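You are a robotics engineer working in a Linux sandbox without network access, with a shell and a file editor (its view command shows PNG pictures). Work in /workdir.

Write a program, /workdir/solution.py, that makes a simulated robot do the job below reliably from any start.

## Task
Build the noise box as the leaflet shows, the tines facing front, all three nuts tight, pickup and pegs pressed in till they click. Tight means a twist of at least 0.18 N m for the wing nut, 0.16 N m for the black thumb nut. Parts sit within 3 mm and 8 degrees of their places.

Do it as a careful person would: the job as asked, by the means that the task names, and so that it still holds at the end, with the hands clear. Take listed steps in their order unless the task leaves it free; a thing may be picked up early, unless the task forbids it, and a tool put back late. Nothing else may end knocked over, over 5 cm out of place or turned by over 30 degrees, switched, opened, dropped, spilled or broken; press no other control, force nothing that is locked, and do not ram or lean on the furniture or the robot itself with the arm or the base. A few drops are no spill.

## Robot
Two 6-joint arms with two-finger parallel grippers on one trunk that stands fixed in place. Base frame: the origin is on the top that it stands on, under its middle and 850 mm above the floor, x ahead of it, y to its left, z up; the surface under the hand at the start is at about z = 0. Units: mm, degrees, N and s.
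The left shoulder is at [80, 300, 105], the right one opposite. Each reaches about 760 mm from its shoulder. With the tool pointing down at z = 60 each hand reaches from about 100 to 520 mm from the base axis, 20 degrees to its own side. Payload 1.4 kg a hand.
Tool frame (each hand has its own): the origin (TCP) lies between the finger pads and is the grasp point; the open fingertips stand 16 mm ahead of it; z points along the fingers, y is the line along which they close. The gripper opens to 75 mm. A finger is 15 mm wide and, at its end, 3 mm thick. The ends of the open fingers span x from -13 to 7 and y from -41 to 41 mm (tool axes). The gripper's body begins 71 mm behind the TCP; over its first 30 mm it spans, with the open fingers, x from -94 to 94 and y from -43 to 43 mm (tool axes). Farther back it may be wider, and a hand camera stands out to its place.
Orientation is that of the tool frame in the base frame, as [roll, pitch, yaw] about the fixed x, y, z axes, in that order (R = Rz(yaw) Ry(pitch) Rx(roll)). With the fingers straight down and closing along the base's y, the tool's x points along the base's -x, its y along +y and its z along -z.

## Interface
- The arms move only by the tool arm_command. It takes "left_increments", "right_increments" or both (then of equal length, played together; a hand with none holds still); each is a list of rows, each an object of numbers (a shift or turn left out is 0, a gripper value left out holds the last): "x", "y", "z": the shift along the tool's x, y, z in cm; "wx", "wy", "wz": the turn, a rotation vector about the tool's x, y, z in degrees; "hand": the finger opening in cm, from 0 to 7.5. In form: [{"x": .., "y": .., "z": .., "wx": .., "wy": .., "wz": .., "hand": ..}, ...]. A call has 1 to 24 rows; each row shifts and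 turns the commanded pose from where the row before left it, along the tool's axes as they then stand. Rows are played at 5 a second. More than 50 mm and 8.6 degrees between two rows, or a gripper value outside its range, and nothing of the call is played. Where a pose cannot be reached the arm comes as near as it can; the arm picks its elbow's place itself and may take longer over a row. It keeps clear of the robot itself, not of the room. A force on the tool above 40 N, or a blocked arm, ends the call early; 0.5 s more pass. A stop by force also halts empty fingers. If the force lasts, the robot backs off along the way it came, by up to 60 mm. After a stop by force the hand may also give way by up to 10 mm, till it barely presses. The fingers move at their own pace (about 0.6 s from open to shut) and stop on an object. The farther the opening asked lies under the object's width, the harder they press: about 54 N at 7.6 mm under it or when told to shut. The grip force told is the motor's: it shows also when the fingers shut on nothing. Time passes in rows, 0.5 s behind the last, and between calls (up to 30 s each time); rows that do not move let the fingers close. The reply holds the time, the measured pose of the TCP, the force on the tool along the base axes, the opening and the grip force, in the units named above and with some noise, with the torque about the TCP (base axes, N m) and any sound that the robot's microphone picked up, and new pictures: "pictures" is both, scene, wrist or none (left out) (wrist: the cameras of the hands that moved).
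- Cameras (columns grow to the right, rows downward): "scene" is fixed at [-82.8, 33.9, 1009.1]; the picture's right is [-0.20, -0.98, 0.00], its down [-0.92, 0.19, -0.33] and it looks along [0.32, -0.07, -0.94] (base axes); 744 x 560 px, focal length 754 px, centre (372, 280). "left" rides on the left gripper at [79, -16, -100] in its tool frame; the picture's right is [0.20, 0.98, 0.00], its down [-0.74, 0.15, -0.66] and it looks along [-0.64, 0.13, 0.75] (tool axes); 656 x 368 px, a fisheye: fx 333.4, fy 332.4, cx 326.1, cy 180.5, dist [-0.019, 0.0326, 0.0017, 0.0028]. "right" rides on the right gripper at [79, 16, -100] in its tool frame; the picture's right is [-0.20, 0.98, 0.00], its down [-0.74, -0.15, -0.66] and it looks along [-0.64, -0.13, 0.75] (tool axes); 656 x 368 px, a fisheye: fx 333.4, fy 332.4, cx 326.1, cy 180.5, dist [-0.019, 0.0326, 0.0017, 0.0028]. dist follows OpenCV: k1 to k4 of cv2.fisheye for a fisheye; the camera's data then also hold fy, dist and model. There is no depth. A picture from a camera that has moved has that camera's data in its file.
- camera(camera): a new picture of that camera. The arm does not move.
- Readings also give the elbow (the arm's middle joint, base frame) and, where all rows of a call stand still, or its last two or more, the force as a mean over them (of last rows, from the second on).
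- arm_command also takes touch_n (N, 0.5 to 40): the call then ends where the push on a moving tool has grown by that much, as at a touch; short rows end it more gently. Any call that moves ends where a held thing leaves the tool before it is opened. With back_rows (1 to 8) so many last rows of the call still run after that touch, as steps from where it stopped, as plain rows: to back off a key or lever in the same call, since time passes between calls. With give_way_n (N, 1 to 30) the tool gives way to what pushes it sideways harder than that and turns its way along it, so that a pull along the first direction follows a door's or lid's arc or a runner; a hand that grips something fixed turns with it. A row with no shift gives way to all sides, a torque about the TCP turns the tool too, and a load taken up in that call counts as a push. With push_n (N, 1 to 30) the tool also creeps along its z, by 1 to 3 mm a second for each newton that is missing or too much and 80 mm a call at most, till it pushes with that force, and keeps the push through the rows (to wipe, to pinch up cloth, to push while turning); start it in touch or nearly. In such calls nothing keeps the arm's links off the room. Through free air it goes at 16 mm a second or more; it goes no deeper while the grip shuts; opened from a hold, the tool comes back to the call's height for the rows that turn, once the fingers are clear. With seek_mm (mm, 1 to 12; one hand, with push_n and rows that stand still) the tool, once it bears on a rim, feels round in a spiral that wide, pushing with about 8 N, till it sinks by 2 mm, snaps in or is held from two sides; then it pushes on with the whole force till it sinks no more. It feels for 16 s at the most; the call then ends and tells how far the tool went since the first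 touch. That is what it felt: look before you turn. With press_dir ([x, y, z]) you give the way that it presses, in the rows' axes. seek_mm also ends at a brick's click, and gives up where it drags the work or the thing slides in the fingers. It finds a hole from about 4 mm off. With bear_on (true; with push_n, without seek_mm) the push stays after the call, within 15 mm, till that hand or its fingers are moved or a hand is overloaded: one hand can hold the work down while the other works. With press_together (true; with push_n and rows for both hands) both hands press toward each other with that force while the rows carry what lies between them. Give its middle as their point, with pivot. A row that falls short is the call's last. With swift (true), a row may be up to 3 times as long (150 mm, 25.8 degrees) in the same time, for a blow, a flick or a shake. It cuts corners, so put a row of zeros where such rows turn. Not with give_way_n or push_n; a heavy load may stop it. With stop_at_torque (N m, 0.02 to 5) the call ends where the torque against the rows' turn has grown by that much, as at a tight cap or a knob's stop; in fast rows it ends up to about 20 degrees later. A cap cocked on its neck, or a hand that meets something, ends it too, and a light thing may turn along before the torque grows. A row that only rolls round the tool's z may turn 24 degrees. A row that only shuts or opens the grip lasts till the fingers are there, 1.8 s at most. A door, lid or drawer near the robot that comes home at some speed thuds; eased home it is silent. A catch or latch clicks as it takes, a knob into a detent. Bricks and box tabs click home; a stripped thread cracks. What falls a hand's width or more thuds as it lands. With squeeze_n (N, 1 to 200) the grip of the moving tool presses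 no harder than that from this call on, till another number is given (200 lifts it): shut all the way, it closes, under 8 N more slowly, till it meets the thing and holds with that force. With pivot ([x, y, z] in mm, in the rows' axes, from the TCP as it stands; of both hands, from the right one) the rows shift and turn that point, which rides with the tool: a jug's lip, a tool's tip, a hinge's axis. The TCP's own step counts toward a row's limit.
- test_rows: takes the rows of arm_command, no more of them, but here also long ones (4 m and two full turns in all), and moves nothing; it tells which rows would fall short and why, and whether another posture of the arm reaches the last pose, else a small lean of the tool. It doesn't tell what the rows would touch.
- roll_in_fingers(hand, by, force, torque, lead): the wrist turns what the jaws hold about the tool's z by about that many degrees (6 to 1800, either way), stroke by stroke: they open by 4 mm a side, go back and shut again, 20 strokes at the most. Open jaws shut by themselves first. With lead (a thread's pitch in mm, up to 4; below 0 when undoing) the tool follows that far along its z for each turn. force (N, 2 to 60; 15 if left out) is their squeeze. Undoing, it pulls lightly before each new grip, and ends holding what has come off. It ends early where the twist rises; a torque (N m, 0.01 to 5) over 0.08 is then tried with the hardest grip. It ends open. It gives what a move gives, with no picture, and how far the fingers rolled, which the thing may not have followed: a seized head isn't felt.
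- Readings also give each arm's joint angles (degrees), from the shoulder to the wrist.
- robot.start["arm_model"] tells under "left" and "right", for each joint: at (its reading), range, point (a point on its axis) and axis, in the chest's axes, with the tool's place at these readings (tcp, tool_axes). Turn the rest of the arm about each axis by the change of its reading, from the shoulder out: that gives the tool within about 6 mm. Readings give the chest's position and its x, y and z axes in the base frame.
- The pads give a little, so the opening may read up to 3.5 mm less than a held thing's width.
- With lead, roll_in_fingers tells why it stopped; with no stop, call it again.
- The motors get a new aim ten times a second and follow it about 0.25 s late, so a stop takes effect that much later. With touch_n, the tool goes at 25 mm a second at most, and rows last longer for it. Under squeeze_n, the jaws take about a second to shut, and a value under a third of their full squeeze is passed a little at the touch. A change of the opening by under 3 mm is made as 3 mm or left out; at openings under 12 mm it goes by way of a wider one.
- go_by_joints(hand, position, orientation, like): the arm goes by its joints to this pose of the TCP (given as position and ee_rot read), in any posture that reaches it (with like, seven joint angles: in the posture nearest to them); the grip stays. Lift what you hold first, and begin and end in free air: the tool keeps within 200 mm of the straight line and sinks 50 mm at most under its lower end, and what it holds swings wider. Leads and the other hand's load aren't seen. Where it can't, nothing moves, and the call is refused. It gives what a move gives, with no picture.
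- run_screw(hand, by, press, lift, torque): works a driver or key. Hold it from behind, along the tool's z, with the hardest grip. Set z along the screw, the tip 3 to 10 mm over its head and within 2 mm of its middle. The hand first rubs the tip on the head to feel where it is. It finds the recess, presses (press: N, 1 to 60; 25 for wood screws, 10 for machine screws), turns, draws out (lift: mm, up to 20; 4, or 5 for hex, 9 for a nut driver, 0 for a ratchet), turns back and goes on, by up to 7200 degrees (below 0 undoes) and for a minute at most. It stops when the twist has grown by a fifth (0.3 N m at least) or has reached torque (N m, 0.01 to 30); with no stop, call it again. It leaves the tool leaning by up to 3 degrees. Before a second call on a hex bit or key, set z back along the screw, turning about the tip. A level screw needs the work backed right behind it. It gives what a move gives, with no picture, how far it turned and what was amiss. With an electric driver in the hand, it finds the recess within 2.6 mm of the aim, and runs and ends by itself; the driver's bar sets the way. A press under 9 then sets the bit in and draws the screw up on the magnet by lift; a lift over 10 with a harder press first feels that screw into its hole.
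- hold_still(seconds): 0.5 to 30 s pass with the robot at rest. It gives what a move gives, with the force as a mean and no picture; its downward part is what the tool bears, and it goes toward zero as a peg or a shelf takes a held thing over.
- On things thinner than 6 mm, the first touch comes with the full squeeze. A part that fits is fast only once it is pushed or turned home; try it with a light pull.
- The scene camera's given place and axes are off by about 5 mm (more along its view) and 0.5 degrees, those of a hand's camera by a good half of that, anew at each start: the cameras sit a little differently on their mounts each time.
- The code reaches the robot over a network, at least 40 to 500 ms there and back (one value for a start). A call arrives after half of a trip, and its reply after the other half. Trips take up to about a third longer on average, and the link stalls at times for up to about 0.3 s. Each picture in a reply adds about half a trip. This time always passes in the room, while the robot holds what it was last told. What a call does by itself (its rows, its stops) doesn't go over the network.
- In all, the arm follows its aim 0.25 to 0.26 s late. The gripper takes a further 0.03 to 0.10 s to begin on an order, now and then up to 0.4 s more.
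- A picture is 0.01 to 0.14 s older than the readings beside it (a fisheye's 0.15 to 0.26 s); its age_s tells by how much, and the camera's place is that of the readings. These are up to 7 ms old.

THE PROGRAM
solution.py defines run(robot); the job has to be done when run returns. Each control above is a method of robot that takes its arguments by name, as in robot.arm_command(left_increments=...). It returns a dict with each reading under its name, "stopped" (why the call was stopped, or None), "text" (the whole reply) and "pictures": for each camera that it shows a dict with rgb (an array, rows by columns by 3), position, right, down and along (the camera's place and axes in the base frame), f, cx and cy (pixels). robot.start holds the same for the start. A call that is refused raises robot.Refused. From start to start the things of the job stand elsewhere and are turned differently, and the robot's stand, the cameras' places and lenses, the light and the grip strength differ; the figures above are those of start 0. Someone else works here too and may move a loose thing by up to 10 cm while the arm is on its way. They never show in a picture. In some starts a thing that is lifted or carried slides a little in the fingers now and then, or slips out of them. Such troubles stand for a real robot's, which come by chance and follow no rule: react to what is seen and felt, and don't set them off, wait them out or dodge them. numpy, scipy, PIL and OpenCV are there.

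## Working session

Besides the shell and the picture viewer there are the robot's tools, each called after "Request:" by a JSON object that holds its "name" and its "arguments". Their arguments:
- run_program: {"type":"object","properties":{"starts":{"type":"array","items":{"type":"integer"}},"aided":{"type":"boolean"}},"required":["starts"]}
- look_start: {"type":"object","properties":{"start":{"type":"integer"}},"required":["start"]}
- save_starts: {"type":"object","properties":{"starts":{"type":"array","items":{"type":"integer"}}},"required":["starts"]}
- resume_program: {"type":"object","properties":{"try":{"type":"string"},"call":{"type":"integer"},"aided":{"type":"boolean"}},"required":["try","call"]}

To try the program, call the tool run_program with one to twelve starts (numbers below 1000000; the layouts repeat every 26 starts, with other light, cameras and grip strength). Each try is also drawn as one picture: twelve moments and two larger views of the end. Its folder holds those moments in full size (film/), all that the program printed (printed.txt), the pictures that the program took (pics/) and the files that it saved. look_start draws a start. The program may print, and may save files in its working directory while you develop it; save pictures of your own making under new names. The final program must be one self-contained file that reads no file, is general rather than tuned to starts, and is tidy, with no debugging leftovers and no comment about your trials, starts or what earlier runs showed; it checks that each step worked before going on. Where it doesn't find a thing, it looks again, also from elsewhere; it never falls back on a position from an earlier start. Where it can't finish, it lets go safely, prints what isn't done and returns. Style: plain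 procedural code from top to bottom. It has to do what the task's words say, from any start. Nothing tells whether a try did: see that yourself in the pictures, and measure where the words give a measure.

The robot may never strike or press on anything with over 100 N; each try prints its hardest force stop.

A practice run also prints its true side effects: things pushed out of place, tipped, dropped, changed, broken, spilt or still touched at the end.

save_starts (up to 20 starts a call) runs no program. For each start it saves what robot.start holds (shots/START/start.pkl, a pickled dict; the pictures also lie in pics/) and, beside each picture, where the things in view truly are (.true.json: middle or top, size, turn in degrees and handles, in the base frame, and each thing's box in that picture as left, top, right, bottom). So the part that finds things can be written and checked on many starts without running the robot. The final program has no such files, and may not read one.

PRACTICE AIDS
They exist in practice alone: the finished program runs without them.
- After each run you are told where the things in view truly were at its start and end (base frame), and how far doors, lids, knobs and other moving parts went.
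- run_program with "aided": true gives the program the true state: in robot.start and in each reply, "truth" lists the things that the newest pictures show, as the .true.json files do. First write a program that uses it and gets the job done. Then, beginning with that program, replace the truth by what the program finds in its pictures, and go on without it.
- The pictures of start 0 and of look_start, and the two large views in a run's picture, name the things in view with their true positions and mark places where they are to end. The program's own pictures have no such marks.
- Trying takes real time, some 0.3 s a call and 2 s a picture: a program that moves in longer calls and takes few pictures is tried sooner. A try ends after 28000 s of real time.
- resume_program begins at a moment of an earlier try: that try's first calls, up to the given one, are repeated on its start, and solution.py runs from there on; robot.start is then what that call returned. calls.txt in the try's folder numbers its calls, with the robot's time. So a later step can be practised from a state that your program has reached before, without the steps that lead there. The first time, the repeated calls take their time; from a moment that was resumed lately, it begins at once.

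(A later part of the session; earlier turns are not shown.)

Request:
{"name": "run_program", "arguments": {"starts": [1021,1022,1023,1024,1025,1026,1027,1028,1029,1030,1031,1032]}}

```text
start 1021: the program ran to its end; ended at 448 s after 175 calls; force stops 0; side effects: none; picture: runs/042_start1021/film.png
truly, at the start (base frame, mm): noise box body middle [197.0, -7.0, 55.0], turned -74.0 degrees; walnut bridge middle [348.0, -293.0, 5.0], turned -89.0 degrees; tine comb middle [392.0, 127.0, 5.0], turned -92.0 degrees; large bell middle [195.0, -314.0, 12.0], turned -93.0 degrees; small bell middle [284.0, -350.0, 10.0], turned -115.0 degrees; wing nut middle [387.0, -11.0, 9.0], turned 15.0 degrees; wing nut middle [380.0, -104.0, 9.0], turned -18.0 degrees; orange pickup middle [392.0, -161.0, 11.0], turned -81.0 degrees; black thumb nut middle [297.0, -251.0, 5.0], turned -84.0 degrees; short spring peg middle [305.0, 227.0, 36.0], turned -89.0 degrees; long spring peg middle [348.0, 272.0, 50.0], turned -89.0 degrees; red tone peg middle [260.0, 270.0, 35.0], turned -89.0 degrees; yellow tone peg middle [349.0, 228.0, 43.0], turned -89.0 degrees; green tone peg middle [261.0, 226.0, 51.0], turned -89.0 degrees; blue tone peg middle [304.0, 271.0, 59.0], turned -89.0 degrees; wooden peg rack middle [304.0, 249.0, 9.0], turned -89.0 degrees
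truly, at the end (base frame, mm): noise box body middle [197.0, -7.0, 55.0], turned -74.0 degrees; walnut bridge middle [166.0, 54.0, 48.0], turned -74.0 degrees; tine comb middle [392.0, 127.0, 5.0], turned -92.0 degrees; long black sleeve middle [215.0, -191.0, 15.0], turned -107.0 degrees; large bell middle [195.0, -314.0, 12.0], turned -93.0 degrees; short white sleeve middle [201.0, -231.0, 11.0], turned -113.0 degrees; small bell middle [284.0, -350.0, 10.0], turned -115.0 degrees; wing nut middle [387.0, -11.0, 9.0], turned 15.0 degrees; wing nut middle [380.0, -104.0, 9.0], turned -18.0 degrees; orange pickup middle [392.0, -161.0, 11.0], turned -81.0 degrees; black thumb nut middle [297.0, -251.0, 5.0], turned -84.0 degrees; short spring peg middle [305.0, 227.0, 36.0], turned -89.0 degrees; long spring peg middle [348.0, 272.0, 50.0], turned -89.0 degrees; red tone peg middle [260.0, 270.0, 35.0], turned -89.0 degrees; yellow tone peg middle [349.0, 228.0, 43.0], turned -89.0 degrees; green tone peg middle [261.0, 226.0, 51.0], turned -89.0 degrees
comb: there is no room to take the comb
comb: there is no room to take the comb
comb: there is no room to take the comb
comb: there is no room to take the comb
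comb: there is no room to take the comb
comb: there is no room to take the comb
comb: there is no room to take the comb
comb: there is no room to take the comb
Not done: comb, left wing nut, right wing nut, pickup, black sleeve, large bell, white sleeve, small bell, thumb nut, red peg, yellow peg, green peg, blue peg, short spring, long spring

start 1022: the program ran to its end; ended at 2038 s after 946 calls; force stops 0; side effects: none; picture: runs/042_start1022/film.png
truly, at the start (base frame, mm): noise box body middle [209.0, -39.0, 55.0], turned -74.0 degrees; walnut bridge middle [384.0, -291.0, 5.0], turned -106.0 degrees; tine comb middle [391.0, 60.0, 5.0], turned -83.0 degrees; long black sleeve middle [171.0, -216.0, 15.0], turned -98.0 degrees; large bell middle [188.0, -283.0, 12.0], turned -110.0 degrees; short white sleeve middle [277.0, -241.0, 11.0], turned -64.0 degrees; small bell middle [294.0, -292.0, 10.0], turned -100.0 degrees; wing nut middle [362.0, -35.0, 9.0], turned 13.0 degrees; wing nut middle [417.0, -105.0, 9.0], turned 0.0 degrees; orange pickup middle [415.0, -179.0, 11.0], turned -81.0 degrees; black thumb nut middle [359.0, -204.0, 5.0], turned -77.0 degrees; short spring peg middle [244.0, 182.0, 36.0], turned -79.0 degrees; long spring peg middle [278.0, 233.0, 50.0], turned -79.0 degrees; red tone peg middle [192.0, 216.0, 35.0], turned -79.0 degrees; yellow tone peg middle [287.0, 190.0, 43.0], turned -79.0 degrees; green tone peg middle [201.0, 173.0, 51.0], turned -79.0 degrees
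truly, at the end (base frame, mm): noise box body middle [208.0, -40.0, 55.0], turned -74.0 degrees; walnut bridge middle [178.0, 22.0, 48.0], turned -74.0 degrees; tine comb middle [155.0, 16.0, 57.0], turned -74.0 degrees; large bell middle [205.0, -130.0, 64.0], turned -22.0 degrees; small bell middle [205.0, -130.0, 91.0], turned -43.0 degrees; wing nut middle [170.0, 51.0, 70.0], turned 25.0 degrees; wing nut middle [186.0, -6.0, 70.0], turned 133.0 degrees; orange pickup middle [183.0, -61.0, 44.0], turned -21.0 degrees; black thumb nut middle [205.0, -130.0, 106.0], turned -44.0 degrees; short spring peg middle [275.0, -75.0, 62.0], turned -91.0 degrees; long spring peg middle [288.0, -121.0, 75.0], turned -75.0 degrees; red tone peg middle [231.0, 79.0, 60.0], turned 178.0 degrees; yellow tone peg middle [240.0, 46.0, 68.0], turned -135.0 degrees; green tone peg middle [249.0, 14.0, 76.0], turned -76.0 degrees; blue tone peg middle [259.0, -19.0, 84.0], turned -163.0 degrees; used carbon filter middle [477.0, 460.0, 104.0]
The noise box is built.

start 1023: the program ran to its end; ended at 2140 s after 986 calls; force stops 0; side effects: none; picture: runs/042_start1023/film.png
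truly, at the start (base frame, mm): noise box body middle [221.0, -40.0, 55.0], turned -105.0 degrees; walnut bridge middle [461.0, -271.0, 5.0], turned -75.0 degrees; tine comb middle [394.0, 68.0, 5.0], turned -87.0 degrees; long black sleeve middle [69.0, -119.0, 15.0], turned -108.0 degrees; large bell middle [189.0, -305.0, 12.0], turned -112.0 degrees; short white sleeve middle [239.0, -213.0, 11.0], turned -110.0 degrees; small bell middle [327.0, -279.0, 10.0], turned -111.0 degrees; wing nut middle [411.0, -52.0, 9.0], turned -20.0 degrees; wing nut middle [390.0, -90.0, 9.0], turned 10.0 degrees; orange pickup middle [384.0, -136.0, 11.0], turned -82.0 degrees; black thumb nut middle [370.0, -219.0, 5.0], turned -112.0 degrees; short spring peg middle [210.0, 181.0, 36.0], turned -97.0 degrees; long spring peg middle [259.0, 219.0, 50.0], turned -97.0 degrees; red tone peg middle [172.0, 230.0, 35.0], turned -97.0 degrees; yellow tone peg middle [254.0, 176.0, 43.0], turned -97.0 degrees; green tone peg middle [166.0, 187.0, 51.0], turned -97.0 degrees
truly, at the end (base frame, mm): noise box body middle [220.0, -40.0, 55.0], turned -105.0 degrees; walnut bridge middle [226.0, 28.0, 48.0], turned 75.0 degrees; tine comb middle [203.0, 35.0, 57.0], turned -104.0 degrees; large bell middle [171.0, -116.0, 64.0], turned -24.0 degrees; small bell middle [171.0, -116.0, 91.0], turned -68.0 degrees; wing nut middle [234.0, 58.0, 70.0], turned 107.0 degrees; wing nut middle [218.0, 0.0, 70.0], turned 117.0 degrees; orange pickup middle [188.0, -46.0, 44.0], turned -53.0 degrees; black thumb nut middle [171.0, -116.0, 106.0], turned -17.0 degrees; short spring peg middle [259.0, -104.0, 61.0], turned -105.0 degrees; long spring peg middle [247.0, -150.0, 75.0],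 turned -135.0 degrees; red tone peg middle [300.0, 50.0, 60.0], turned -149.0 degrees; yellow tone peg middle [291.0, 17.0, 68.0], turned -89.0 degrees; green tone peg middle [283.0, -16.0, 76.0], turned -151.0 degrees; blue tone peg middle [274.0, -48.0, 84.0], turned -121.0 degrees; wooden peg rack middle [212.0, 203.0, 9.0], turned -97.0 degrees
The noise box is built.

start 1024: the program ran to its end; ended at 1925 s after 886 calls; force stops 0; side effects: none; picture: runs/042_start1024/film.png
truly, at the start (base frame, mm): noise box body middle [203.0, -25.0, 55.0], turned -76.0 degrees; walnut bridge middle [389.0, -296.0, 5.0], turned -83.0 degrees; tine comb middle [369.0, 86.0, 5.0], turned -95.0 degrees; long black sleeve middle [165.0, -240.0, 15.0], turned -68.0 degrees; large bell middle [228.0, -328.0, 12.0], turned -81.0 degrees; short white sleeve middle [241.0, -247.0, 11.0], turned -110.0 degrees; small bell middle [333.0, -340.0, 10.0], turned -104.0 degrees; wing nut middle [399.0, -8.0, 9.0], turned 9.0 degrees; wing nut middle [411.0, -121.0, 9.0], turned -15.0 degrees; orange pickup middle [386.0, -189.0, 11.0], turned -64.0 degrees; black thumb nut middle [310.0, -200.0, 5.0], turned -85.0 degrees; short spring peg middle [325.0, 172.0, 36.0], turned -91.0 degrees; long spring peg middle [370.0, 215.0, 50.0], turned -91.0 degrees; red tone peg middle [282.0, 216.0, 35.0], turned -91.0 degrees; yellow tone peg middle [369.0, 171.0, 43.0], turned -91.0 degrees; green tone peg middle [281.0, 172.0, 51.0], turned -91.0 degrees
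truly, at the end (base frame, mm): noise box body middle [203.0, -24.0, 55.0], turned -77.0 degrees; walnut bridge middle [175.0, 39.0, 48.0], turned 103.0 degrees; tine comb middle [152.0, 34.0, 57.0], turned -77.0 degrees; large bell middle [195.0, -115.0, 64.0], turned 7.0 degrees; small bell middle [196.0, -114.0, 91.0], turned -46.0 degrees; wing nut middle [169.0, 68.0, 70.0], turned -54.0 degrees; wing nut middle [182.0, 10.0, 70.0], turned 131.0 degrees; orange pickup middle [177.0, -45.0, 44.0], turned -5.0 degrees; black thumb nut middle [195.0, -114.0, 106.0], turned -55.0 degrees; short spring peg middle [267.0, -63.0, 61.0], turned -123.0 degrees; long spring peg middle [278.0, -109.0, 75.0], turned -166.0 degrees; red tone peg middle [230.0, 93.0, 60.0], turned 30.0 degrees; yellow tone peg middle [238.0, 60.0, 68.0], turned -136.0 degrees; green tone peg middle [246.0, 27.0, 76.0], turned -122.0 degrees; blue tone peg middle [254.0, -6.0, 84.0], turned 178.0 degrees; wooden peg rack middle [325.0, 194.0, 9.0], turned -91.0 degrees
red peg: the red peg is not down on its seat
The noise box is built.

start 1025: the program ran to its end; ended at 2017 s after 1005 calls; force stops 0; side effects: none; picture: runs/042_start1025/film.png
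truly, at the start (base frame, mm): noise box body middle [196.0, -32.0, 55.0], turned -114.0 degrees; walnut bridge middle [397.0, -288.0, 5.0], turned -89.0 degrees; tine comb middle [412.0, 116.0, 5.0], turned -106.0 degrees; long black sleeve middle [190.0, -226.0, 15.0], turned -94.0 degrees; large bell middle [159.0, -315.0, 12.0], turned -71.0 degrees; short white sleeve middle [365.0, -145.0, 11.0], turned -94.0 degrees; small bell middle [251.0, -272.0, 10.0], turned -89.0 degrees; wing nut middle [430.0, -27.0, 9.0], turned -23.0 degrees; wing nut middle [397.0, -87.0, 9.0], turned 8.0 degrees; orange pickup middle [394.0, -187.0, 11.0], turned -98.0 degrees; black thumb nut middle [338.0, -227.0, 5.0], turned -115.0 degrees; short spring peg middle [282.0, 193.0, 36.0], turned -75.0 degrees; long spring peg middle [313.0, 247.0, 50.0], turned -75.0 degrees; red tone peg middle [228.0, 224.0, 35.0], turned -75.0 degrees; yellow tone peg middle [324.0, 204.0, 43.0], turned -75.0 degrees; green tone peg middle [239.0, 181.0, 51.0], turned -75.0 degrees
truly, at the end (base frame, mm): noise box body middle [196.0, -31.0, 55.0], turned -114.0 degrees; walnut bridge middle [212.0, 35.0, 48.0], turned -114.0 degrees; tine comb middle [191.0, 46.0, 57.0], turned -114.0 degrees; large bell middle [135.0, -99.0, 64.0], turned -129.0 degrees; small bell middle [136.0, -99.0, 91.0], turned -54.0 degrees; wing nut middle [201.0, 8.0, 70.0], turned -23.0 degrees; wing nut middle [225.0, 63.0, 70.0], turned 138.0 degrees; orange pickup middle [163.0, -32.0, 44.0], turned -16.0 degrees; black thumb nut middle [135.0, -98.0, 106.0], turned -30.0 degrees; short spring peg middle [224.0, -101.0, 61.0], turned 172.0 degrees; long spring peg middle [204.0, -145.0, 75.0], turned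 -82.0 degrees; red tone peg middle [289.0, 45.0, 60.0], turned -145.0 degrees; yellow tone peg middle [276.0, 14.0, 68.0], turned 156.0 degrees; green tone peg middle [262.0, -17.0, 76.0], turned -144.0 degrees; blue tone peg middle [248.0, -48.0, 84.0], turned -99.0 degrees; wooden peg rack middle [276.0, 214.0, 9.0], turned -75.0 degrees
The noise box is built.

start 1026: the program ran to its end; ended at 2070 s after 940 calls; force stops 0; side effects: none; picture: runs/042_start1026/film.png
truly, at the start (base frame, mm): noise box body middle [246.0, -23.0, 55.0], turned -83.0 degrees; walnut bridge middle [534.0, -256.0, 5.0], turned -94.0 degrees; tine comb middle [360.0, 195.0, 5.0], turned -115.0 degrees; long black sleeve middle [358.0, -215.0, 15.0], turned -102.0 degrees; large bell middle [258.0, -288.0, 12.0], turned -75.0 degrees; short white sleeve middle [251.0, -211.0, 11.0], turned -110.0 degrees; small bell middle [351.0, -287.0, 10.0], turned -60.0 degrees; wing nut middle [471.0, -25.0, 9.0], turned -48.0 degrees; wing nut middle [436.0, -92.0, 9.0], turned -10.0 degrees; orange pickup middle [424.0, -147.0, 11.0], turned -94.0 degrees; black thumb nut middle [375.0, -157.0, 5.0], turned -94.0 degrees; short spring peg middle [193.0, 205.0, 36.0], turned -99.0 degrees; long spring peg middle [244.0, 242.0, 50.0], turned -99.0 degrees; red tone peg middle [157.0, 255.0, 35.0], turned -99.0 degrees; yellow tone peg middle [237.0, 198.0, 43.0], turned -99.0 degrees; green tone peg middle [150.0, 212.0, 51.0], turned -99.0 degrees
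truly, at the end (base frame, mm): noise box body middle [245.0, -23.0, 55.0], turned -83.0 degrees; walnut bridge middle [224.0, 42.0, 48.0], turned -83.0 degrees; tine comb middle [200.0, 41.0, 57.0], turned -84.0 degrees; large bell middle [228.0, -112.0, 64.0], turned -23.0 degrees; small bell middle [228.0, -112.0, 91.0], turned -7.0 degrees; wing nut middle [221.0, 73.0, 70.0], turned -165.0 degrees; wing nut middle [228.0, 13.0, 70.0], turned 118.0 degrees; orange pickup middle [217.0, -41.0, 44.0], turned -41.0 degrees; black thumb nut middle [228.0, -112.0, 106.0], turned -56.0 degrees; short spring peg middle [305.0, -68.0, 61.0], turned 127.0 degrees; long spring peg middle [313.0, -116.0, 75.0], turned -127.0 degrees; red tone peg middle [285.0, 91.0, 60.0], turned 143.0 degrees; yellow tone peg middle [289.0, 57.0, 68.0], turned -98.0 degrees; green tone peg middle [293.0, 23.0, 76.0], turned -127.0 degrees; blue tone peg middle [298.0, -10.0, 84.0], turned -112.0 degrees; wooden peg rack middle [197.0, 227.0, 9.0], turned -99.0 degrees
The noise box is built.

start 1027: the program ran to its end; ended at 2342 s after 953 calls; force stops 0; side effects: none; picture: runs/042_start1027/film.png
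truly, at the start (base frame, mm): noise box body middle [203.0, -24.0, 55.0], turned -98.0 degrees; walnut bridge middle [452.0, -285.0, 5.0], turned -84.0 degrees; tine comb middle [367.0, 68.0, 5.0], turned -113.0 degrees; long black sleeve middle [201.0, -206.0, 15.0], turned -85.0 degrees; large bell middle [233.0, -297.0, 12.0], turned -99.0 degrees; short white sleeve middle [325.0, -134.0, 11.0], turned -89.0 degrees; small bell middle [329.0, -280.0, 10.0], turned -57.0 degrees; wing nut middle [392.0, -52.0, 9.0], turned 1.0 degrees; wing nut middle [384.0, -143.0, 9.0], turned 2.0 degrees; orange pickup middle [339.0, -84.0, 11.0], turned -92.0 degrees; black thumb nut middle [367.0, -197.0, 5.0], turned -111.0 degrees; short spring peg middle [240.0, 208.0, 36.0], turned -68.0 degrees; long spring peg middle [264.0, 265.0, 50.0], turned -68.0 degrees; red tone peg middle [183.0, 232.0, 35.0], turned -68.0 degrees; yellow tone peg middle [281.0, 225.0, 43.0], turned -68.0 degrees; green tone peg middle [199.0, 192.0, 51.0], turned -68.0 degrees
truly, at the end (base frame, mm): noise box body middle [202.0, -24.0, 55.0], turned -98.0 degrees; walnut bridge middle [199.0, 45.0, 48.0], turned 82.0 degrees; tine comb middle [175.0, 48.0, 57.0], turned -98.0 degrees; large bell middle [161.0, -105.0, 64.0], turned -33.0 degrees; small bell middle [161.0, -105.0, 91.0], turned -6.0 degrees; wing nut middle [195.0, 15.0, 70.0], turned 104.0 degrees; wing nut middle [204.0, 75.0, 70.0], turned -35.0 degrees; orange pickup middle [170.0, -34.0, 44.0], turned -55.0 degrees; black thumb nut middle [162.0, -105.0, 106.0], turned -17.0 degrees; short spring peg middle [248.0, -83.0, 61.0], turned -127.0 degrees; long spring peg middle [241.0, -131.0, 75.0], turned -112.0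 degrees; red tone peg middle [270.0, 75.0, 60.0], turned -129.0 degrees; yellow tone peg middle [266.0, 42.0, 68.0], turned -156.0 degrees; green tone peg middle [261.0, 8.0, 76.0], turned -112.0 degrees; blue tone peg middle [256.0, -26.0, 84.0], turned -82.0 degrees; wooden peg rack middle [231.0, 228.0, 9.0], turned -68.0 degrees
The noise box is built.

start 1028: the program ran to its end; ended at 2085 s after 951 calls; force stops 0; side effects: none; picture: runs/042_start1028/film.png
truly, at the start (base frame, mm): noise box body middle [218.0, 1.0, 55.0], turned -75.0 degrees; walnut bridge middle [459.0, -260.0, 5.0], turned -90.0 degrees; tine comb middle [379.0, 75.0, 5.0], turned -88.0 degrees; long black sleeve middle [268.0, -248.0, 15.0], turned -79.0 degrees; large bell middle [171.0, -271.0, 12.0], turned -97.0 degrees; short white sleeve middle [217.0, -171.0, 11.0], turned -100.0 degrees; small bell middle [280.0, -300.0, 10.0], turned -101.0 degrees; wing nut middle [386.0, -10.0, 9.0], turned -14.0 degrees; wing nut middle [377.0, -99.0, 9.0], turned 32.0 degrees; orange pickup middle [401.0, -192.0, 11.0], turned -104.0 degrees; black thumb nut middle [300.0, -208.0, 5.0], turned -108.0 degrees; short spring peg middle [250.0, 229.0, 36.0], turned -83.0 degrees; long spring peg middle [288.0, 278.0, 50.0], turned -83.0 degrees; red tone peg middle [201.0, 267.0, 35.0], turned -83.0 degrees; yellow tone peg middle [293.0, 234.0, 43.0], turned -83.0 degrees; green tone peg middle [206.0, 223.0, 51.0], turned -83.0 degrees
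truly, at the end (base frame, mm): noise box body middle [217.0, 1.0, 55.0], turned -75.0 degrees; walnut bridge middle [189.0, 63.0, 48.0], turned -76.0 degrees; tine comb middle [165.0, 58.0, 57.0], turned -76.0 degrees; large bell middle [211.0, -89.0, 64.0], turned -121.0 degrees; small bell middle [211.0, -90.0, 91.0], turned -43.0 degrees; wing nut middle [181.0, 93.0, 70.0], turned 166.0 degrees; wing nut middle [196.0, 35.0, 70.0], turned 121.0 degrees; orange pickup middle [192.0, -20.0, 44.0], turned -45.0 degrees; black thumb nut middle [212.0, -89.0, 106.0], turned -6.0 degrees; short spring peg middle [282.0, -36.0, 61.0], turned -121.0 degrees; long spring peg middle [295.0, -82.0, 75.0], turned -91.0 degrees; red tone peg middle [242.0, 119.0, 60.0], turned -135.0 degrees; yellow tone peg middle [251.0, 86.0, 68.0], turned -137.0 degrees; green tone peg middle [259.0, 54.0, 76.0], turned -120.0 degrees; blue tone peg middle [268.0, 21.0, 84.0], turned 177.0 degrees; wooden peg rack middle [247.0, 250.0, 9.0], turned -83.0 degrees
The noise box is built.

start 1029: the program ran to its end; ended at 2023 s after 947 calls; force stops 0; side effects: none; picture: runs/042_start1029/film.png
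truly, at the start (base frame, mm): noise box body middle [301.0, -23.0, 55.0], turned -92.0 degrees; walnut bridge middle [466.0, -290.0, 5.0], turned -62.0 degrees; tine comb middle [317.0, 209.0, 5.0], turned -101.0 degrees; long black sleeve middle [213.0, -198.0, 15.0], turned -101.0 degrees; large bell middle [208.0, -286.0, 12.0], turned -117.0 degrees; short white sleeve middle [294.0, -205.0, 11.0], turned -78.0 degrees; small bell middle [378.0, -274.0, 10.0], turned -88.0 degrees; wing nut middle [440.0, -41.0, 9.0], turned -6.0 degrees; wing nut middle [434.0, -86.0, 9.0], turned 22.0 degrees; orange pickup middle [306.0, -270.0, 11.0], turned -70.0 degrees; black thumb nut middle [455.0, -163.0, 5.0], turned -105.0 degrees; short spring peg middle [186.0, 149.0, 36.0], turned -90.0 degrees; long spring peg middle [230.0, 193.0, 50.0], turned -90.0 degrees; red tone peg middle [142.0, 193.0, 35.0], turned -90.0 degrees; yellow tone peg middle [230.0, 149.0, 43.0], turned -90.0 degrees; green tone peg middle [142.0, 149.0, 51.0], turned -90.0 degrees
truly, at the end (base frame, mm): noise box body middle [301.0, -24.0, 55.0], turned -92.0 degrees; walnut bridge middle [291.0, 44.0, 48.0], turned 88.0 degrees; tine comb middle [267.0, 46.0, 57.0], turned -92.0 degrees; large bell middle [270.0, -109.0, 64.0], turned -46.0 degrees; small bell middle [270.0, -109.0, 91.0], turned -47.0 degrees; wing nut middle [291.0, 15.0, 70.0], turned 114.0 degrees; wing nut middle [293.0, 75.0, 70.0], turned 39.0 degrees; orange pickup middle [271.0, -37.0, 44.0], turned -13.0 degrees; black thumb nut middle [270.0, -109.0, 106.0], turned -133.0 degrees; short spring peg middle [353.0, -78.0, 61.0], turned -91.0 degrees; long spring peg middle [351.0, -126.0, 75.0], turned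 -122.0 degrees; red tone peg middle [359.0, 82.0, 60.0], turned -122.0 degrees; yellow tone peg middle [358.0, 48.0, 68.0], turned -63.0 degrees; green tone peg middle [357.0, 14.0, 76.0], turned -123.0 degrees; blue tone peg middle [355.0, -20.0, 84.0], turned -92.0 degrees; wooden peg rack middle [186.0, 170.0, 9.0], turned -91.0 degrees
The noise box is built.

start 1030: the program ran to its end; ended at 2056 s after 993 calls; force stops 0; side effects: none; picture: runs/042_start1030/film.png
truly, at the start (base frame, mm): noise box body middle [295.0, 11.0, 55.0], turned -84.0 degrees; walnut bridge middle [437.0, -296.0, 5.0], turned -83.0 degrees; tine comb middle [442.0, 88.0, 5.0], turned -95.0 degrees; long black sleeve middle [163.0, -139.0, 15.0], turned -102.0 degrees; large bell middle [160.0, -222.0, 12.0], turned -58.0 degrees; short white sleeve middle [287.0, -250.0, 11.0], turned -72.0 degrees; small bell middle [312.0, -299.0, 10.0], turned -89.0 degrees; wing nut middle [423.0, -48.0, 9.0], turned -8.0 degrees; wing nut middle [356.0, -160.0, 9.0], turned -10.0 degrees; orange pickup middle [422.0, -140.0, 11.0], turned -84.0 degrees; black thumb nut middle [374.0, -266.0, 5.0], turned -71.0 degrees; short spring peg middle [265.0, 222.0, 36.0], turned -57.0 degrees; long spring peg middle [278.0, 282.0, 50.0], turned -57.0 degrees; red tone peg middle [204.0, 235.0, 35.0], turned -57.0 degrees; yellow tone peg middle [302.0, 245.0, 43.0], turned -57.0 degrees; green tone peg middle [228.0, 198.0, 51.0], turned -57.0 degrees
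truly, at the end (base frame, mm): noise box body middle [294.0, 11.0, 55.0], turned -84.0 degrees; walnut bridge middle [276.0, 78.0, 48.0], turned 95.0 degrees; tine comb middle [251.0, 75.0, 57.0], turned -84.0 degrees; large bell middle [275.0, -78.0, 64.0], turned 7.0 degrees; small bell middle [275.0, -77.0, 91.0], turned -39.0 degrees; wing nut middle [278.0, 47.0, 70.0], turned 124.0 degrees; wing nut middle [272.0, 107.0, 70.0], turned 133.0 degrees; orange pickup middle [266.0, -6.0, 44.0], turned -17.0 degrees; black thumb nut middle [275.0, -78.0, 106.0], turned 56.0 degrees; short spring peg middle [353.0, -36.0, 61.0], turned -99.0 degrees; long spring peg middle [358.0, -83.0, 75.0], turned -83.0 degrees; red tone peg middle [337.0, 124.0, 60.0], turned -114.0 degrees; yellow tone peg middle [340.0, 90.0, 68.0], turned -143.0 degrees; green tone peg middle [344.0, 56.0, 76.0], turned -83.0 degrees; blue tone peg middle [347.0, 22.0, 84.0], turned -53.0 degrees; wooden peg rack middle [253.0, 240.0, 9.0], turned -57.0 degrees
The noise box is built.

start 1031: the program ran to its end; ended at 3434 s after 1530 calls; force stops 0; side effects: none; picture: runs/042_start1031/film.png
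truly, at the start (base frame, mm): noise box body middle [215.0, -33.0, 55.0], turned -108.0 degrees; walnut bridge middle [386.0, -333.0, 5.0], turned -76.0 degrees; tine comb middle [398.0, 61.0, 5.0], turned -97.0 degrees; long black sleeve middle [137.0, -235.0, 15.0], turned -115.0 degrees; large bell middle [217.0, -289.0, 12.0], turned -65.0 degrees; short white sleeve middle [224.0, -211.0, 11.0], turned -98.0 degrees; small bell middle [319.0, -341.0, 10.0], turned -93.0 degrees; wing nut middle [414.0, -38.0, 9.0], turned -46.0 degrees; wing nut middle [388.0, -122.0, 9.0], turned 14.0 degrees; orange pickup middle [387.0, -196.0, 11.0], turned -97.0 degrees; black thumb nut middle [296.0, -228.0, 5.0], turned -99.0 degrees; short spring peg middle [268.0, 231.0, 36.0], turned -54.0 degrees; long spring peg middle [277.0, 293.0, 50.0], turned -54.0 degrees; red tone peg middle [206.0, 240.0, 35.0], turned -54.0 degrees; yellow tone peg middle [303.0, 257.0, 43.0], turned -54.0 degrees; green tone peg middle [232.0, 205.0, 51.0], turned -54.0 degrees
truly, at the end (base frame, mm): noise box body middle [211.0, -34.0, 55.0], turned -109.0 degrees; walnut bridge middle [222.0, 34.0, 48.0], turned 71.0 degrees; tine comb middle [199.0, 43.0, 57.0], turned -109.0 degrees; large bell middle [156.0, -106.0, 64.0], turned -6.0 degrees; small bell middle [156.0, -106.0, 91.0], turned -50.0 degrees; wing nut middle [232.0, 63.0, 70.0], turned -83.0 degrees; wing nut middle [212.0, 6.0, 70.0], turned 96.0 degrees; orange pickup middle [178.0, -37.0, 44.0], turned -53.0 degrees; black thumb nut middle [157.0, -106.0, 106.0], turned -87.0 degrees; short spring peg middle [245.0, -100.0, 61.0], turned -78.0 degrees; long spring peg middle [230.0, -145.0, 75.0], turned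 -79.0 degrees; red tone peg middle [297.0, 51.0, 60.0], turned -137.0 degrees; yellow tone peg middle [286.0, 19.0, 68.0], turned -165.0 degrees; green tone peg middle [275.0, -13.0, 76.0], turned -121.0 degrees; blue tone peg middle [264.0, -46.0, 84.0], turned -76.0 degrees; wooden peg rack middle [254.0, 249.0, 9.0], turned -53.0 degrees
short spring: the short spring does not go on
short spring: the short spring cannot be fitted as it is held
short spring: the short spring cannot be fitted as it is held
short spring: the short spring cannot be fitted as it is held
short spring: the short spring is no longer in its place
The noise box is built.

start 1032: the program ran to its end; ended at 1954 s after 953 calls; force stops 0; side effects: none; picture: runs/042_start1032/film.png
truly, at the start (base frame, mm): noise box body middle [217.0, -26.0, 55.0], turned -89.0 degrees; walnut bridge middle [382.0, -338.0, 5.0], turned -103.0 degrees; tine comb middle [367.0, 173.0, 5.0], turned -96.0 degrees; long black sleeve middle [162.0, -231.0, 15.0], turned -75.0 degrees; large bell middle [233.0, -338.0, 12.0], turned -66.0 degrees; short white sleeve middle [209.0, -253.0, 11.0], turned -112.0 degrees; small bell middle [315.0, -310.0, 10.0], turned -99.0 degrees; wing nut middle [385.0, 77.0, 9.0], turned 8.0 degrees; wing nut middle [366.0, -98.0, 9.0], turned 24.0 degrees; orange pickup middle [412.0, -181.0, 11.0], turned -109.0 degrees; black thumb nut middle [416.0, -112.0, 5.0], turned -98.0 degrees; short spring peg middle [195.0, 171.0, 36.0], turned -83.0 degrees; long spring peg middle [234.0, 220.0, 50.0], turned -83.0 degrees; red tone peg middle [146.0, 209.0, 35.0], turned -83.0 degrees; yellow tone peg middle [239.0, 176.0, 43.0], turned -83.0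 degrees; green tone peg middle [152.0, 165.0, 51.0], turned -83.0 degrees
truly, at the end (base frame, mm): noise box body middle [217.0, -26.0, 55.0], turned -89.0 degrees; walnut bridge middle [204.0, 42.0, 48.0], turned 91.0 degrees; tine comb middle [180.0, 42.0, 57.0], turned -89.0 degrees; large bell middle [190.0, -112.0, 64.0], turned -52.0 degrees; small bell middle [190.0, -112.0, 91.0], turned -55.0 degrees; wing nut middle [204.0, 12.0, 70.0], turned 118.0 degrees; wing nut middle [203.0, 72.0, 70.0], turned 122.0 degrees; orange pickup middle [187.0, -41.0, 44.0], turned -63.0 degrees; black thumb nut middle [190.0, -112.0, 106.0], turned -121.0 degrees; short spring peg middle [272.0, -77.0, 61.0], turned -105.0 degrees; long spring peg middle [273.0, -125.0, 75.0], turned -118.0 degrees; red tone peg middle [269.0, 83.0, 60.0], turned -118.0 degrees; yellow tone peg middle [270.0, 49.0, 68.0], turned -89.0 degrees; green tone peg middle [270.0, 15.0, 76.0], turned -120.0 degrees; blue tone peg middle [271.0, -19.0, 84.0], turned -105.0 degrees; used carbon filter middle [477.0, 460.0, 104.0]
right wing nut: the right wing nut is no longer in its place
The noise box is built.
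```

```bash
cd /workdir; cmp solution.py dev/lib.py && echo same; ls runs/042_start1021 runs/042_start1021/pics | head -60; cat dev/p1.py
```

```text
same
runs/042_start1021:
calls.txt
film
film.png
pics
printed.txt
solution.py

runs/042_start1021/pics:
000_left.json
000_left.png
000_right.json
000_right.png
000_scene.json
000_scene.png
009_scene.json
009_scene.png
013_left.json
013_left.png
016_left.json
016_left.png
019_left.json
019_left.png
020_left.json
020_left.png
022_left.json
022_left.png
025_left.json
025_left.png
027_left.json
027_left.png
033_right.json
033_right.png
035_right.json
035_right.png
036_right.json
036_right.png
039_right.json
039_right.png
042_right.json
042_right.png
045_right.json
045_right.png
052_right.json
052_right.png
054_right.json
054_right.png
057_right.json
057_right.png
059_right.json
059_right.png
061_right.json
061_right.png
064_right.json
064_right.png
067_right.json
067_right.png
069_right.json
069_right.png
076_right.json
from tru import *
import time, sys
off = float(sys.argv[1])
for s in map(int, sys.argv[2:]):
    d, T = shot(s); err = add_stand(T); begin(Fake(d)); things.clear(); mounted.clear(); racked.update(STAND_HOLES)
    T = {k: shift(off, 0, 0) @ X for k, X in T.items()}
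    set_landmark('box', T.pop('box'), (1,) * 6); things.update(T); find_leaflet(developed(d['pictures']['scene'], 'scene'))
    for h in SIDE: arms[h]['q'] = PARKED
    t = time.time(); out = []
    for n in SEATS:
        if n in things:
            P = plan_grip(n)
            if P:
                h, tips = P['hand'], GRIPS[n][0]; tilt = np.degrees(np.arcsin(-P['grip'][2, 0]))
                a = clearance(h, joints_for(h, things[n] @ P['grip']), hand_balls(h, P['opening']), obstacles(h, n, place(things[n], tips)))
                arms[h]['load'] = dict(name=n, pose=inverse(P['grip'])); turn = plan_turn(h); arms[h]['load'] = None
                if turn is None: out.append(n + ':NOTURN;')
                else:
                    b = clearance(h, joints_for(h, seat_pose(n) @ pose(rz(turn)) @ P['grip']), hand_balls(h, GRIPS[n][1] + 10), obstacles(h, n, place(seat_pose(n), tips)))
                    e = joints_for(h, seat_pose(n, entry_height(n) + 12) @ pose(rz(turn)) @ P['grip'])[2]
                    if min(a, b) < 6 or tilt < -20 or tilt > 35 or e < 50 or P['opening'] < GRIPS[n][1] + 14 or (n in SOCKETS and tilt < -10): out.append(f"{n}:{h[0]} t{tilt:.0f} {a:.0f}/{b:.0f} e{e:.0f} o{P['opening'] - GRIPS[n][1]:.0f};")
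            else: out.append(n + ':NONE;')
            del things[n]
        mounted[n] = shift(*SEATS[n])
    print(s, ' '.join(out), round(time.time() - t), flush=True)
```

View /workdir/runs/042_start1021/film.png

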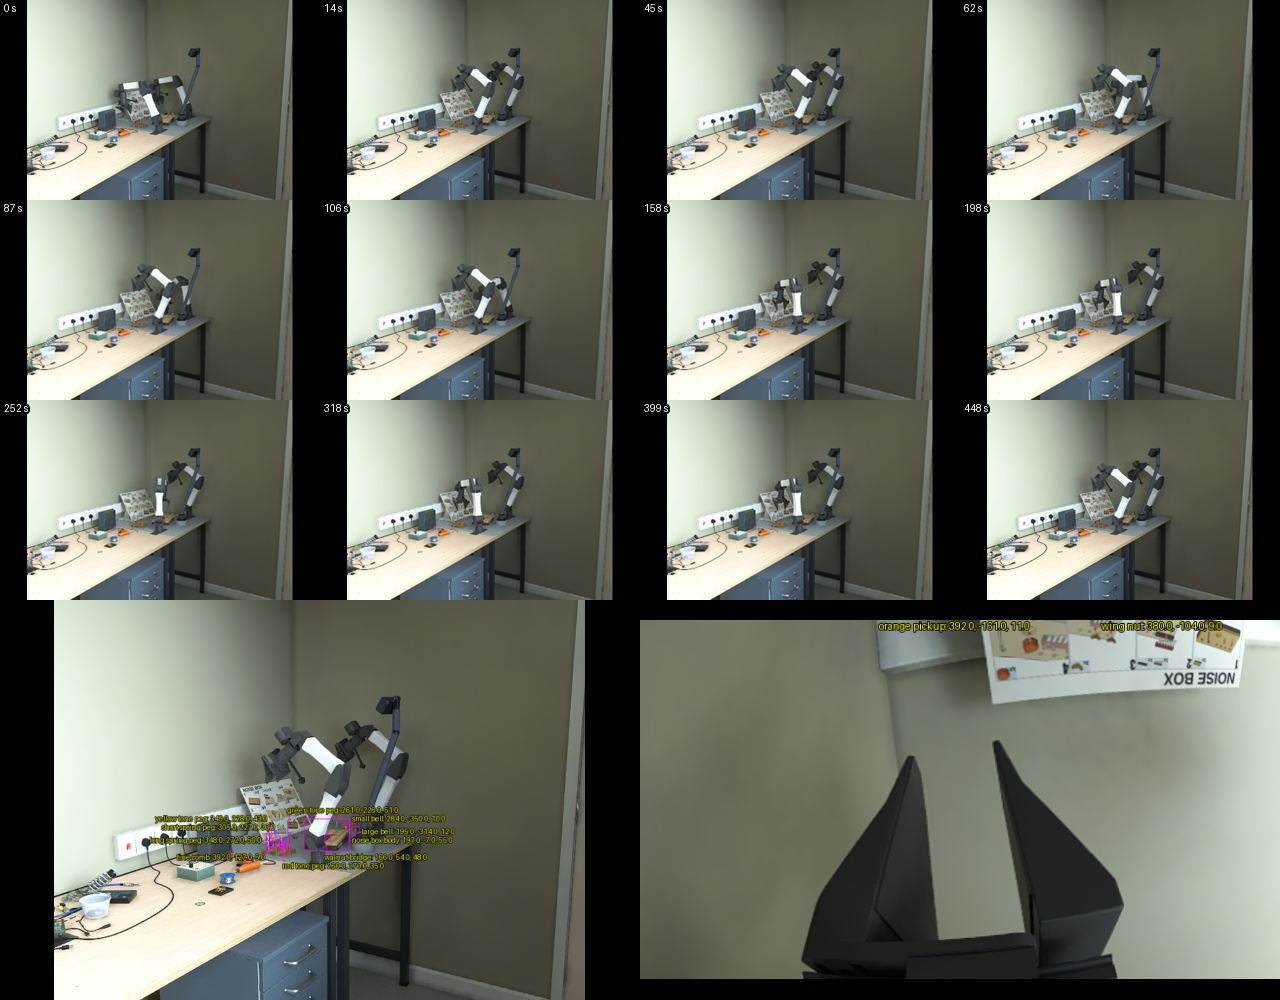

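```bash
cd /workdir; cat dev/exp12.py; printf "import sys\nsys.path.insert(0, '/workdir/dev')\nfrom exp12 import run\n" > solution.py; cat dev/dbg.py
```

```text
from dbg import *
import builtins
def run(robot):
    R = hook(robot)
    a0 = lib.attempt
    def attempt_(name):
        if name != 'survey': save('before ' + name)
        return a0(name)
    lib.attempt = attempt_
    try: lib.run(R)
    except Exception: traceback.print_exc(file=sys.stdout)
    print('calls', R.n, 'time', session['reply']['time_s'])
"""wraps lib functions for logging"""
from tru import *
from rec import Rec
import sys, time, traceback
LOG = {}
def log(*a):
    print(f"[{LOG['R'].n} {session['reply']['time_s']:.0f}s]", *a, file=LOG['f']); LOG['f'].flush()
def wrap_fn(name, after):
    f = getattr(lib, name)
    def g(*a, **k):
        n = LOG['R'].n; r = f(*a, **k); after(r, LOG['R'].n - n, *a, **k); return r
    setattr(lib, name, g)
def fmt(v): return '[' + ' '.join(f'{x:.1f}' for x in np.ravel(v)) + ']'
def pose_txt(T): return f'{fmt(T[:3, 3])} t{np.degrees(np.arccos(np.clip(T[2, 2], -1, 1))):.0f} h{np.degrees(np.arctan2(T[1, 2], T[0, 2])):.0f}'
def hook(robot):
    R = Rec(robot); LOG.update(R=R, f=open('log.txt', 'w'), fits=open('fits.pkl', 'wb'), last=None, quiet=False)
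    def a_fit(r, n, picture, shape, X, doubt, blockers=(), reaches=None):
        name = next((k for k, s in SHAPES.items() if s is shape), 'fingers'); h = picture['camera']
        r['count'] = int(r['edge'].get('found', np.zeros(1)).sum()); r['merit'] = lib.merit(picture, name, r) if name in PAINTS else 0
        LOG['last'] = (r, untwist(inverse(X) @ r['pose'])); r['start'] = X; LOG['both'] = LOG.get('both', [])[-1:] + [LOG['last']]
        if LOG['quiet'] and r['merit'] < 1.2: return
        pickle.dump(dict(name=name, n=R.n, cam=h, pose=r['pose'], start=X, share=r['share'], merit=r['merit'], pixels=r['edge']['pixels'].astype(np.float32), found=r['edge'].get('found'), k=LOG.get('k' + str(h), 0), quiet=LOG['quiet'],
                         C=camera_pose(picture), seat=camera_seat(h) if h in SIDE else None, opening=arms[h]['opening'] if h in SIDE else None, held=bool(h in SIDE and arms[h]['load']), layout=None if LOG['quiet'] else layout()), LOG['fits']); LOG['fits'].flush()
    wrap_fn('fit', a_fit)
    f0 = lib.sight
    def sight_(*a):
        LOG['quiet'] = True; r = f0(*a); LOG['quiet'] = False; LOG['last'] = None; return r
    lib.sight = sight_
    n0 = lib.notice
    def notice_(p):
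        old = dict(things); n0(p)
        log('  notice', '; '.join(f"{k} {pose_txt(T)}" + (f" moved {length(T[:3, 3] - old[k][:3, 3]):.0f}" if k in old else ' new') for k, T in things.items() if k not in racked and (k not in old or length(T[:3, 3] - old[k][:3, 3]) > 6)))
    lib.notice = notice_
    def a_snap(r, n, cam): LOG['k' + cam] = LOG.get('k' + cam, 0) + 1; LOG['last'] = None
    wrap_fn('snap', a_snap)
    def q(F): return f"{F['share']:.2f}/{F['merit']:.2f} {F['count']}"
    def a_see(r, n, picture, name, *a, **k):
        if LOG['last']: F, d = LOG['last']; log('  see', name, f'{r or 0:.1f}', q(F), fmt(d))
        LOG['last'] = None
    wrap_fn('see', a_see)
    def a_load(r, n, picture, *a, **k):
        hand = picture['camera']; L = arms[hand]['load']; X = lib.load_in_box(hand); (F, d), (G, e) = LOG['both'][-2:]
        took = r and np.allclose(L['pose'], camera_seat(hand) @ G['pose'])
        log('  load', r, q(F), fmt(d), f"SLID {q(G)} {fmt(untwist(inverse(F['start']) @ G['pose']))}" if took or not r else '', 'rel', fmt(untwist(inverse(shift(*SEATS[L['name']]) @ pose(rz(L['turn']))) @ X)), 'like %.2f %.2f' % (lib.likeness(picture, F['pose']), lib.likeness(picture, G['pose'])), 'open', arms[hand]['opening'], 'F', fmt(session['reply'][hand + '_wrist_force']))
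    wrap_fn('see_load', a_load)
    def a_mounted(r, n, picture, name, *a, **k):
        F, d = LOG['last']; log('  mounted', name, r, q(F), 'z', f'{mounted[name][2, 3] - SEATS[name][2]:.1f} yaw {yaw_of(mounted[name]):.0f}')
    wrap_fn('see_mounted', a_mounted)
    wrap_fn('turn_nut', lambda r, n, hand, name: log(' turned', hand, f'{r[0]:.0f}', r[1], n, 'Tz', session['reply'][hand + '_wrist_torque'][2], 'box', fmt(belief['mean'][SLOT['box']])))
    wrap_fn('settle', lambda r, n, hand, T, tol, point=(0, 0, 0), *a, **k: log(' settle', r, n, fmt(miss(hand, T, point))))
    def a_bear(r, n, hand, T, point, force): log(' bear', force, r, fmt(miss(hand, T, point)), 'F', fmt(session['reply'][hand + '_wrist_force']))
    wrap_fn('bear_down', a_bear)
    wrap_fn('feel_height', lambda r, n, hand, h: log(' felt', fmt(lib.off_seat(hand))))
    wrap_fn('plan_turn', lambda r, n, hand: log(' turn', r))
    wrap_fn('dip', lambda r, n, hand, d: log(' dip', f'{d:.1f}', r))
    wrap_fn('glide', lambda r, n, hand, T, *a, **k: log(' glide', r, fmt(miss(hand, T, (0, 0, 0)))))
    wrap_fn('travel', lambda r, n, hand, q, *a, **k: log(' travel', hand, r, fmt(true_tool(hand)[:3, 3])))
    wrap_fn('plan_grip', lambda r, n, name, *a, **k: log('PLAN', name, r and (r['hand'], 'tilt %.0f' % np.degrees(np.arcsin(-r['grip'][2, 0]))), *(['fallen', pose_txt(things[name]), 'fits', r and r['kind'], r and 'world %.0f' % np.degrees(np.arcsin(-(things[name] @ r['grip'])[2, 0])), r and r['width']] if lib.lies(things[name]) else [])))
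    wrap_fn('plan_release', lambda r, n, hand: log('RELEASE', r is not None and (pose_txt(r @ arms[hand]['load']['pose']), 'world %.0f' % np.degrees(np.arctan2(-r[2, 0], -r[2, 2])), 'low %.0f' % place(r @ arms[hand]['load']['pose'], SHAPES[arms[hand]['load']['name']]['points'])[:, 2].min())))
    wrap_fn('search', lambda r, n, name: log('FOUND', name, pose_txt(things[name]) if name in things else '-', n, 'blind' * session['blind']))
    wrap_fn('agreed', lambda r, n, name, a, b: r is not None and log('  agreed', pose_txt(r), f'{a[2]:.2f} {b[2]:.2f}'))
    wrap_fn('plan_seizure', lambda r, n, name: log('SEIZE', name, r and (r['hand'], f"w{r['width']:.0f} o{r['opening']:.0f}", fmt((things[name] @ r['grip'])[2, :3]))))
    wrap_fn('plan_rake', lambda r, n, name: log('RAKE', name, r and (r['hand'], fmt(r['draw']), fmt((things[name] @ r['grip'])[:3, 2]), fmt((things[name] @ r['grip'] @ TIPS)[:3, 3]))))
    nd = lib.need
    def need_(done, c):
        if not done: log('TROUBLE', c)
        nd(done, c)
    lib.need = need_
    def a_note(r, n, reply):
        for l in reply.get('text', '').split('\n'):
            if 'heard' in l: log('SOUND', l, 'F', fmt(reply['left_wrist_force']), fmt(reply['right_wrist_force']))
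        if reply.get('stopped'): log('STOP', reply['stopped'][:90])
    wrap_fn('note', a_note)
    return R


def truth_now(robot):
    return robot.camera(camera='scene').get('truth')
def save(tag=''):
    pickle.dump((belief, arms, things, mounted, {k: v for k, v in session.items() if k not in ('robot', 'reply')}, racked, clicked, lost, fallen), open(f'state{LOG["R"].n + LOG.get("base", 0)}.pkl', 'wb')); log('STATE', LOG['R'].n + LOG.get('base', 0), tag)
def restore(R, run, n):
    import glob
    S = pickle.load(open(glob.glob(f'/workdir/runs/{run}*/state{n}.pkl')[0], 'rb'))
    for d, s in zip((belief, arms, things, mounted, session), S): d.update(s)
    from rec import records, full
    R.start = dict(R.start, pictures=full(records(glob.glob(f'/workdir/runs/0*_start' + run.split('start')[1] + '/pics/000_scene.png')[0].split('/')[3])[0][2])['pictures'])
    racked.intersection_update(S[5]); clicked.update(S[6] if len(S) > 6 else ()); lost.update(S[7] if len(S) > 7 else {}); fallen.update(S[8] if len(S) > 8 else ()); session.update(robot=R, reply=dict(R.start, time_s=R.start.get('time_s', 0))); LOG['base'] = n
```

Request:
{"name": "run_program", "arguments": {"starts": [1021,1031], "aided": true}}

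```text
start 1021: the program ran to its end; ended at 438 s after 173 calls; force stops 0; side effects: none; picture: runs/043_start1021/film.png
truly, at the start (base frame, mm): noise box body middle [197.0, -7.0, 55.0], turned -74.0 degrees; walnut bridge middle [348.0, -293.0, 5.0], turned -89.0 degrees; tine comb middle [392.0, 127.0, 5.0], turned -92.0 degrees; large bell middle [195.0, -314.0, 12.0], turned -93.0 degrees; small bell middle [284.0, -350.0, 10.0], turned -115.0 degrees; wing nut middle [387.0, -11.0, 9.0], turned 15.0 degrees; wing nut middle [380.0, -104.0, 9.0], turned -18.0 degrees; orange pickup middle [392.0, -161.0, 11.0], turned -81.0 degrees; black thumb nut middle [297.0, -251.0, 5.0], turned -84.0 degrees; short spring peg middle [305.0, 227.0, 36.0], turned -89.0 degrees; long spring peg middle [348.0, 272.0, 50.0], turned -89.0 degrees; red tone peg middle [260.0, 270.0, 35.0], turned -89.0 degrees; yellow tone peg middle [349.0, 228.0, 43.0], turned -89.0 degrees; green tone peg middle [261.0, 226.0, 51.0], turned -89.0 degrees; blue tone peg middle [304.0, 271.0, 59.0], turned -89.0 degrees; wooden peg rack middle [304.0, 249.0, 9.0], turned -89.0 degrees
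truly, at the end (base frame, mm): noise box body middle [197.0, -7.0, 55.0], turned -74.0 degrees; walnut bridge middle [167.0, 54.0, 48.0], turned -74.0 degrees; tine comb middle [392.0, 127.0, 5.0], turned -92.0 degrees; long black sleeve middle [215.0, -191.0, 15.0], turned -107.0 degrees; large bell middle [195.0, -314.0, 12.0], turned -93.0 degrees; short white sleeve middle [201.0, -231.0, 11.0], turned -113.0 degrees; small bell middle [284.0, -350.0, 10.0], turned -115.0 degrees; wing nut middle [387.0, -11.0, 9.0], turned 15.0 degrees; wing nut middle [380.0, -104.0, 9.0], turned -18.0 degrees; orange pickup middle [392.0, -161.0, 11.0], turned -81.0 degrees; black thumb nut middle [297.0, -251.0, 5.0], turned -84.0 degrees; short spring peg middle [305.0, 227.0, 36.0], turned -89.0 degrees; long spring peg middle [348.0, 272.0, 50.0], turned -89.0 degrees; red tone peg middle [260.0, 270.0, 35.0], turned -89.0 degrees; yellow tone peg middle [349.0, 228.0, 43.0], turned -89.0 degrees; green tone peg middle [261.0, 226.0, 51.0], turned -89.0 degrees
comb: there is no room to take the comb
comb: there is no room to take the comb
comb: there is no room to take the comb
comb: there is no room to take the comb
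comb: there is no room to take the comb
comb: there is no room to take the comb
comb: there is no room to take the comb
comb: there is no room to take the comb
Not done: comb, left wing nut, right wing nut, pickup, black sleeve, large bell, white sleeve, small bell, thumb nut, red peg, yellow peg, green peg, blue peg, short spring, long spring
calls 173 time 437.9

start 1031: the program ran to its end; ended at 2234 s after 933 calls; force stops 0; side effects: none; picture: runs/043_start1031/film.png
truly, at the start (base frame, mm): noise box body middle [215.0, -33.0, 55.0], turned -108.0 degrees; walnut bridge middle [386.0, -333.0, 5.0], turned -76.0 degrees; tine comb middle [398.0, 61.0, 5.0], turned -97.0 degrees; long black sleeve middle [137.0, -235.0, 15.0], turned -115.0 degrees; large bell middle [217.0, -289.0, 12.0], turned -65.0 degrees; short white sleeve middle [224.0, -211.0, 11.0], turned -98.0 degrees; small bell middle [319.0, -341.0, 10.0], turned -93.0 degrees; wing nut middle [414.0, -38.0, 9.0], turned -46.0 degrees; wing nut middle [388.0, -122.0, 9.0], turned 14.0 degrees; orange pickup middle [387.0, -196.0, 11.0], turned -97.0 degrees; black thumb nut middle [296.0, -228.0, 5.0], turned -99.0 degrees; short spring peg middle [268.0, 231.0, 36.0], turned -54.0 degrees; long spring peg middle [277.0, 293.0, 50.0], turned -54.0 degrees; red tone peg middle [206.0, 240.0, 35.0], turned -54.0 degrees; yellow tone peg middle [303.0, 257.0, 43.0], turned -54.0 degrees; green tone peg middle [232.0, 205.0, 51.0], turned -54.0 degrees
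truly, at the end (base frame, mm): noise box body middle [213.0, -33.0, 55.0], turned -108.0 degrees; walnut bridge middle [223.0, 35.0, 48.0], turned 72.0 degrees; tine comb middle [199.0, 44.0, 57.0], turned -108.0 degrees; large bell middle [160.0, -106.0, 64.0], turned -5.0 degrees; small bell middle [160.0, -106.0, 91.0], turned -48.0 degrees; wing nut middle [232.0, 64.0, 70.0], turned -83.0 degrees; wing nut middle [213.0, 7.0, 70.0], turned 100.0 degrees; orange pickup middle [180.0, -37.0, 44.0], turned -50.0 degrees; black thumb nut middle [160.0, -106.0, 106.0], turned -89.0 degrees; short spring peg middle [248.0, -99.0, 61.0], turned -179.0 degrees; long spring peg middle [234.0, -144.0, 75.0], turned -74.0 degrees; red tone peg middle [297.0, 54.0, 60.0], turned -135.0 degrees; yellow tone peg middle [287.0, 21.0, 68.0], turned -164.0 degrees; green tone peg middle [277.0, -11.0, 76.0], turned -104.0 degrees; blue tone peg middle [266.0, -43.0, 84.0], turned -74.0 degrees; wooden peg rack middle [254.0, 249.0, 9.0], turned -53.0 degrees
The noise box is built.
calls 933 time 2233.6
```

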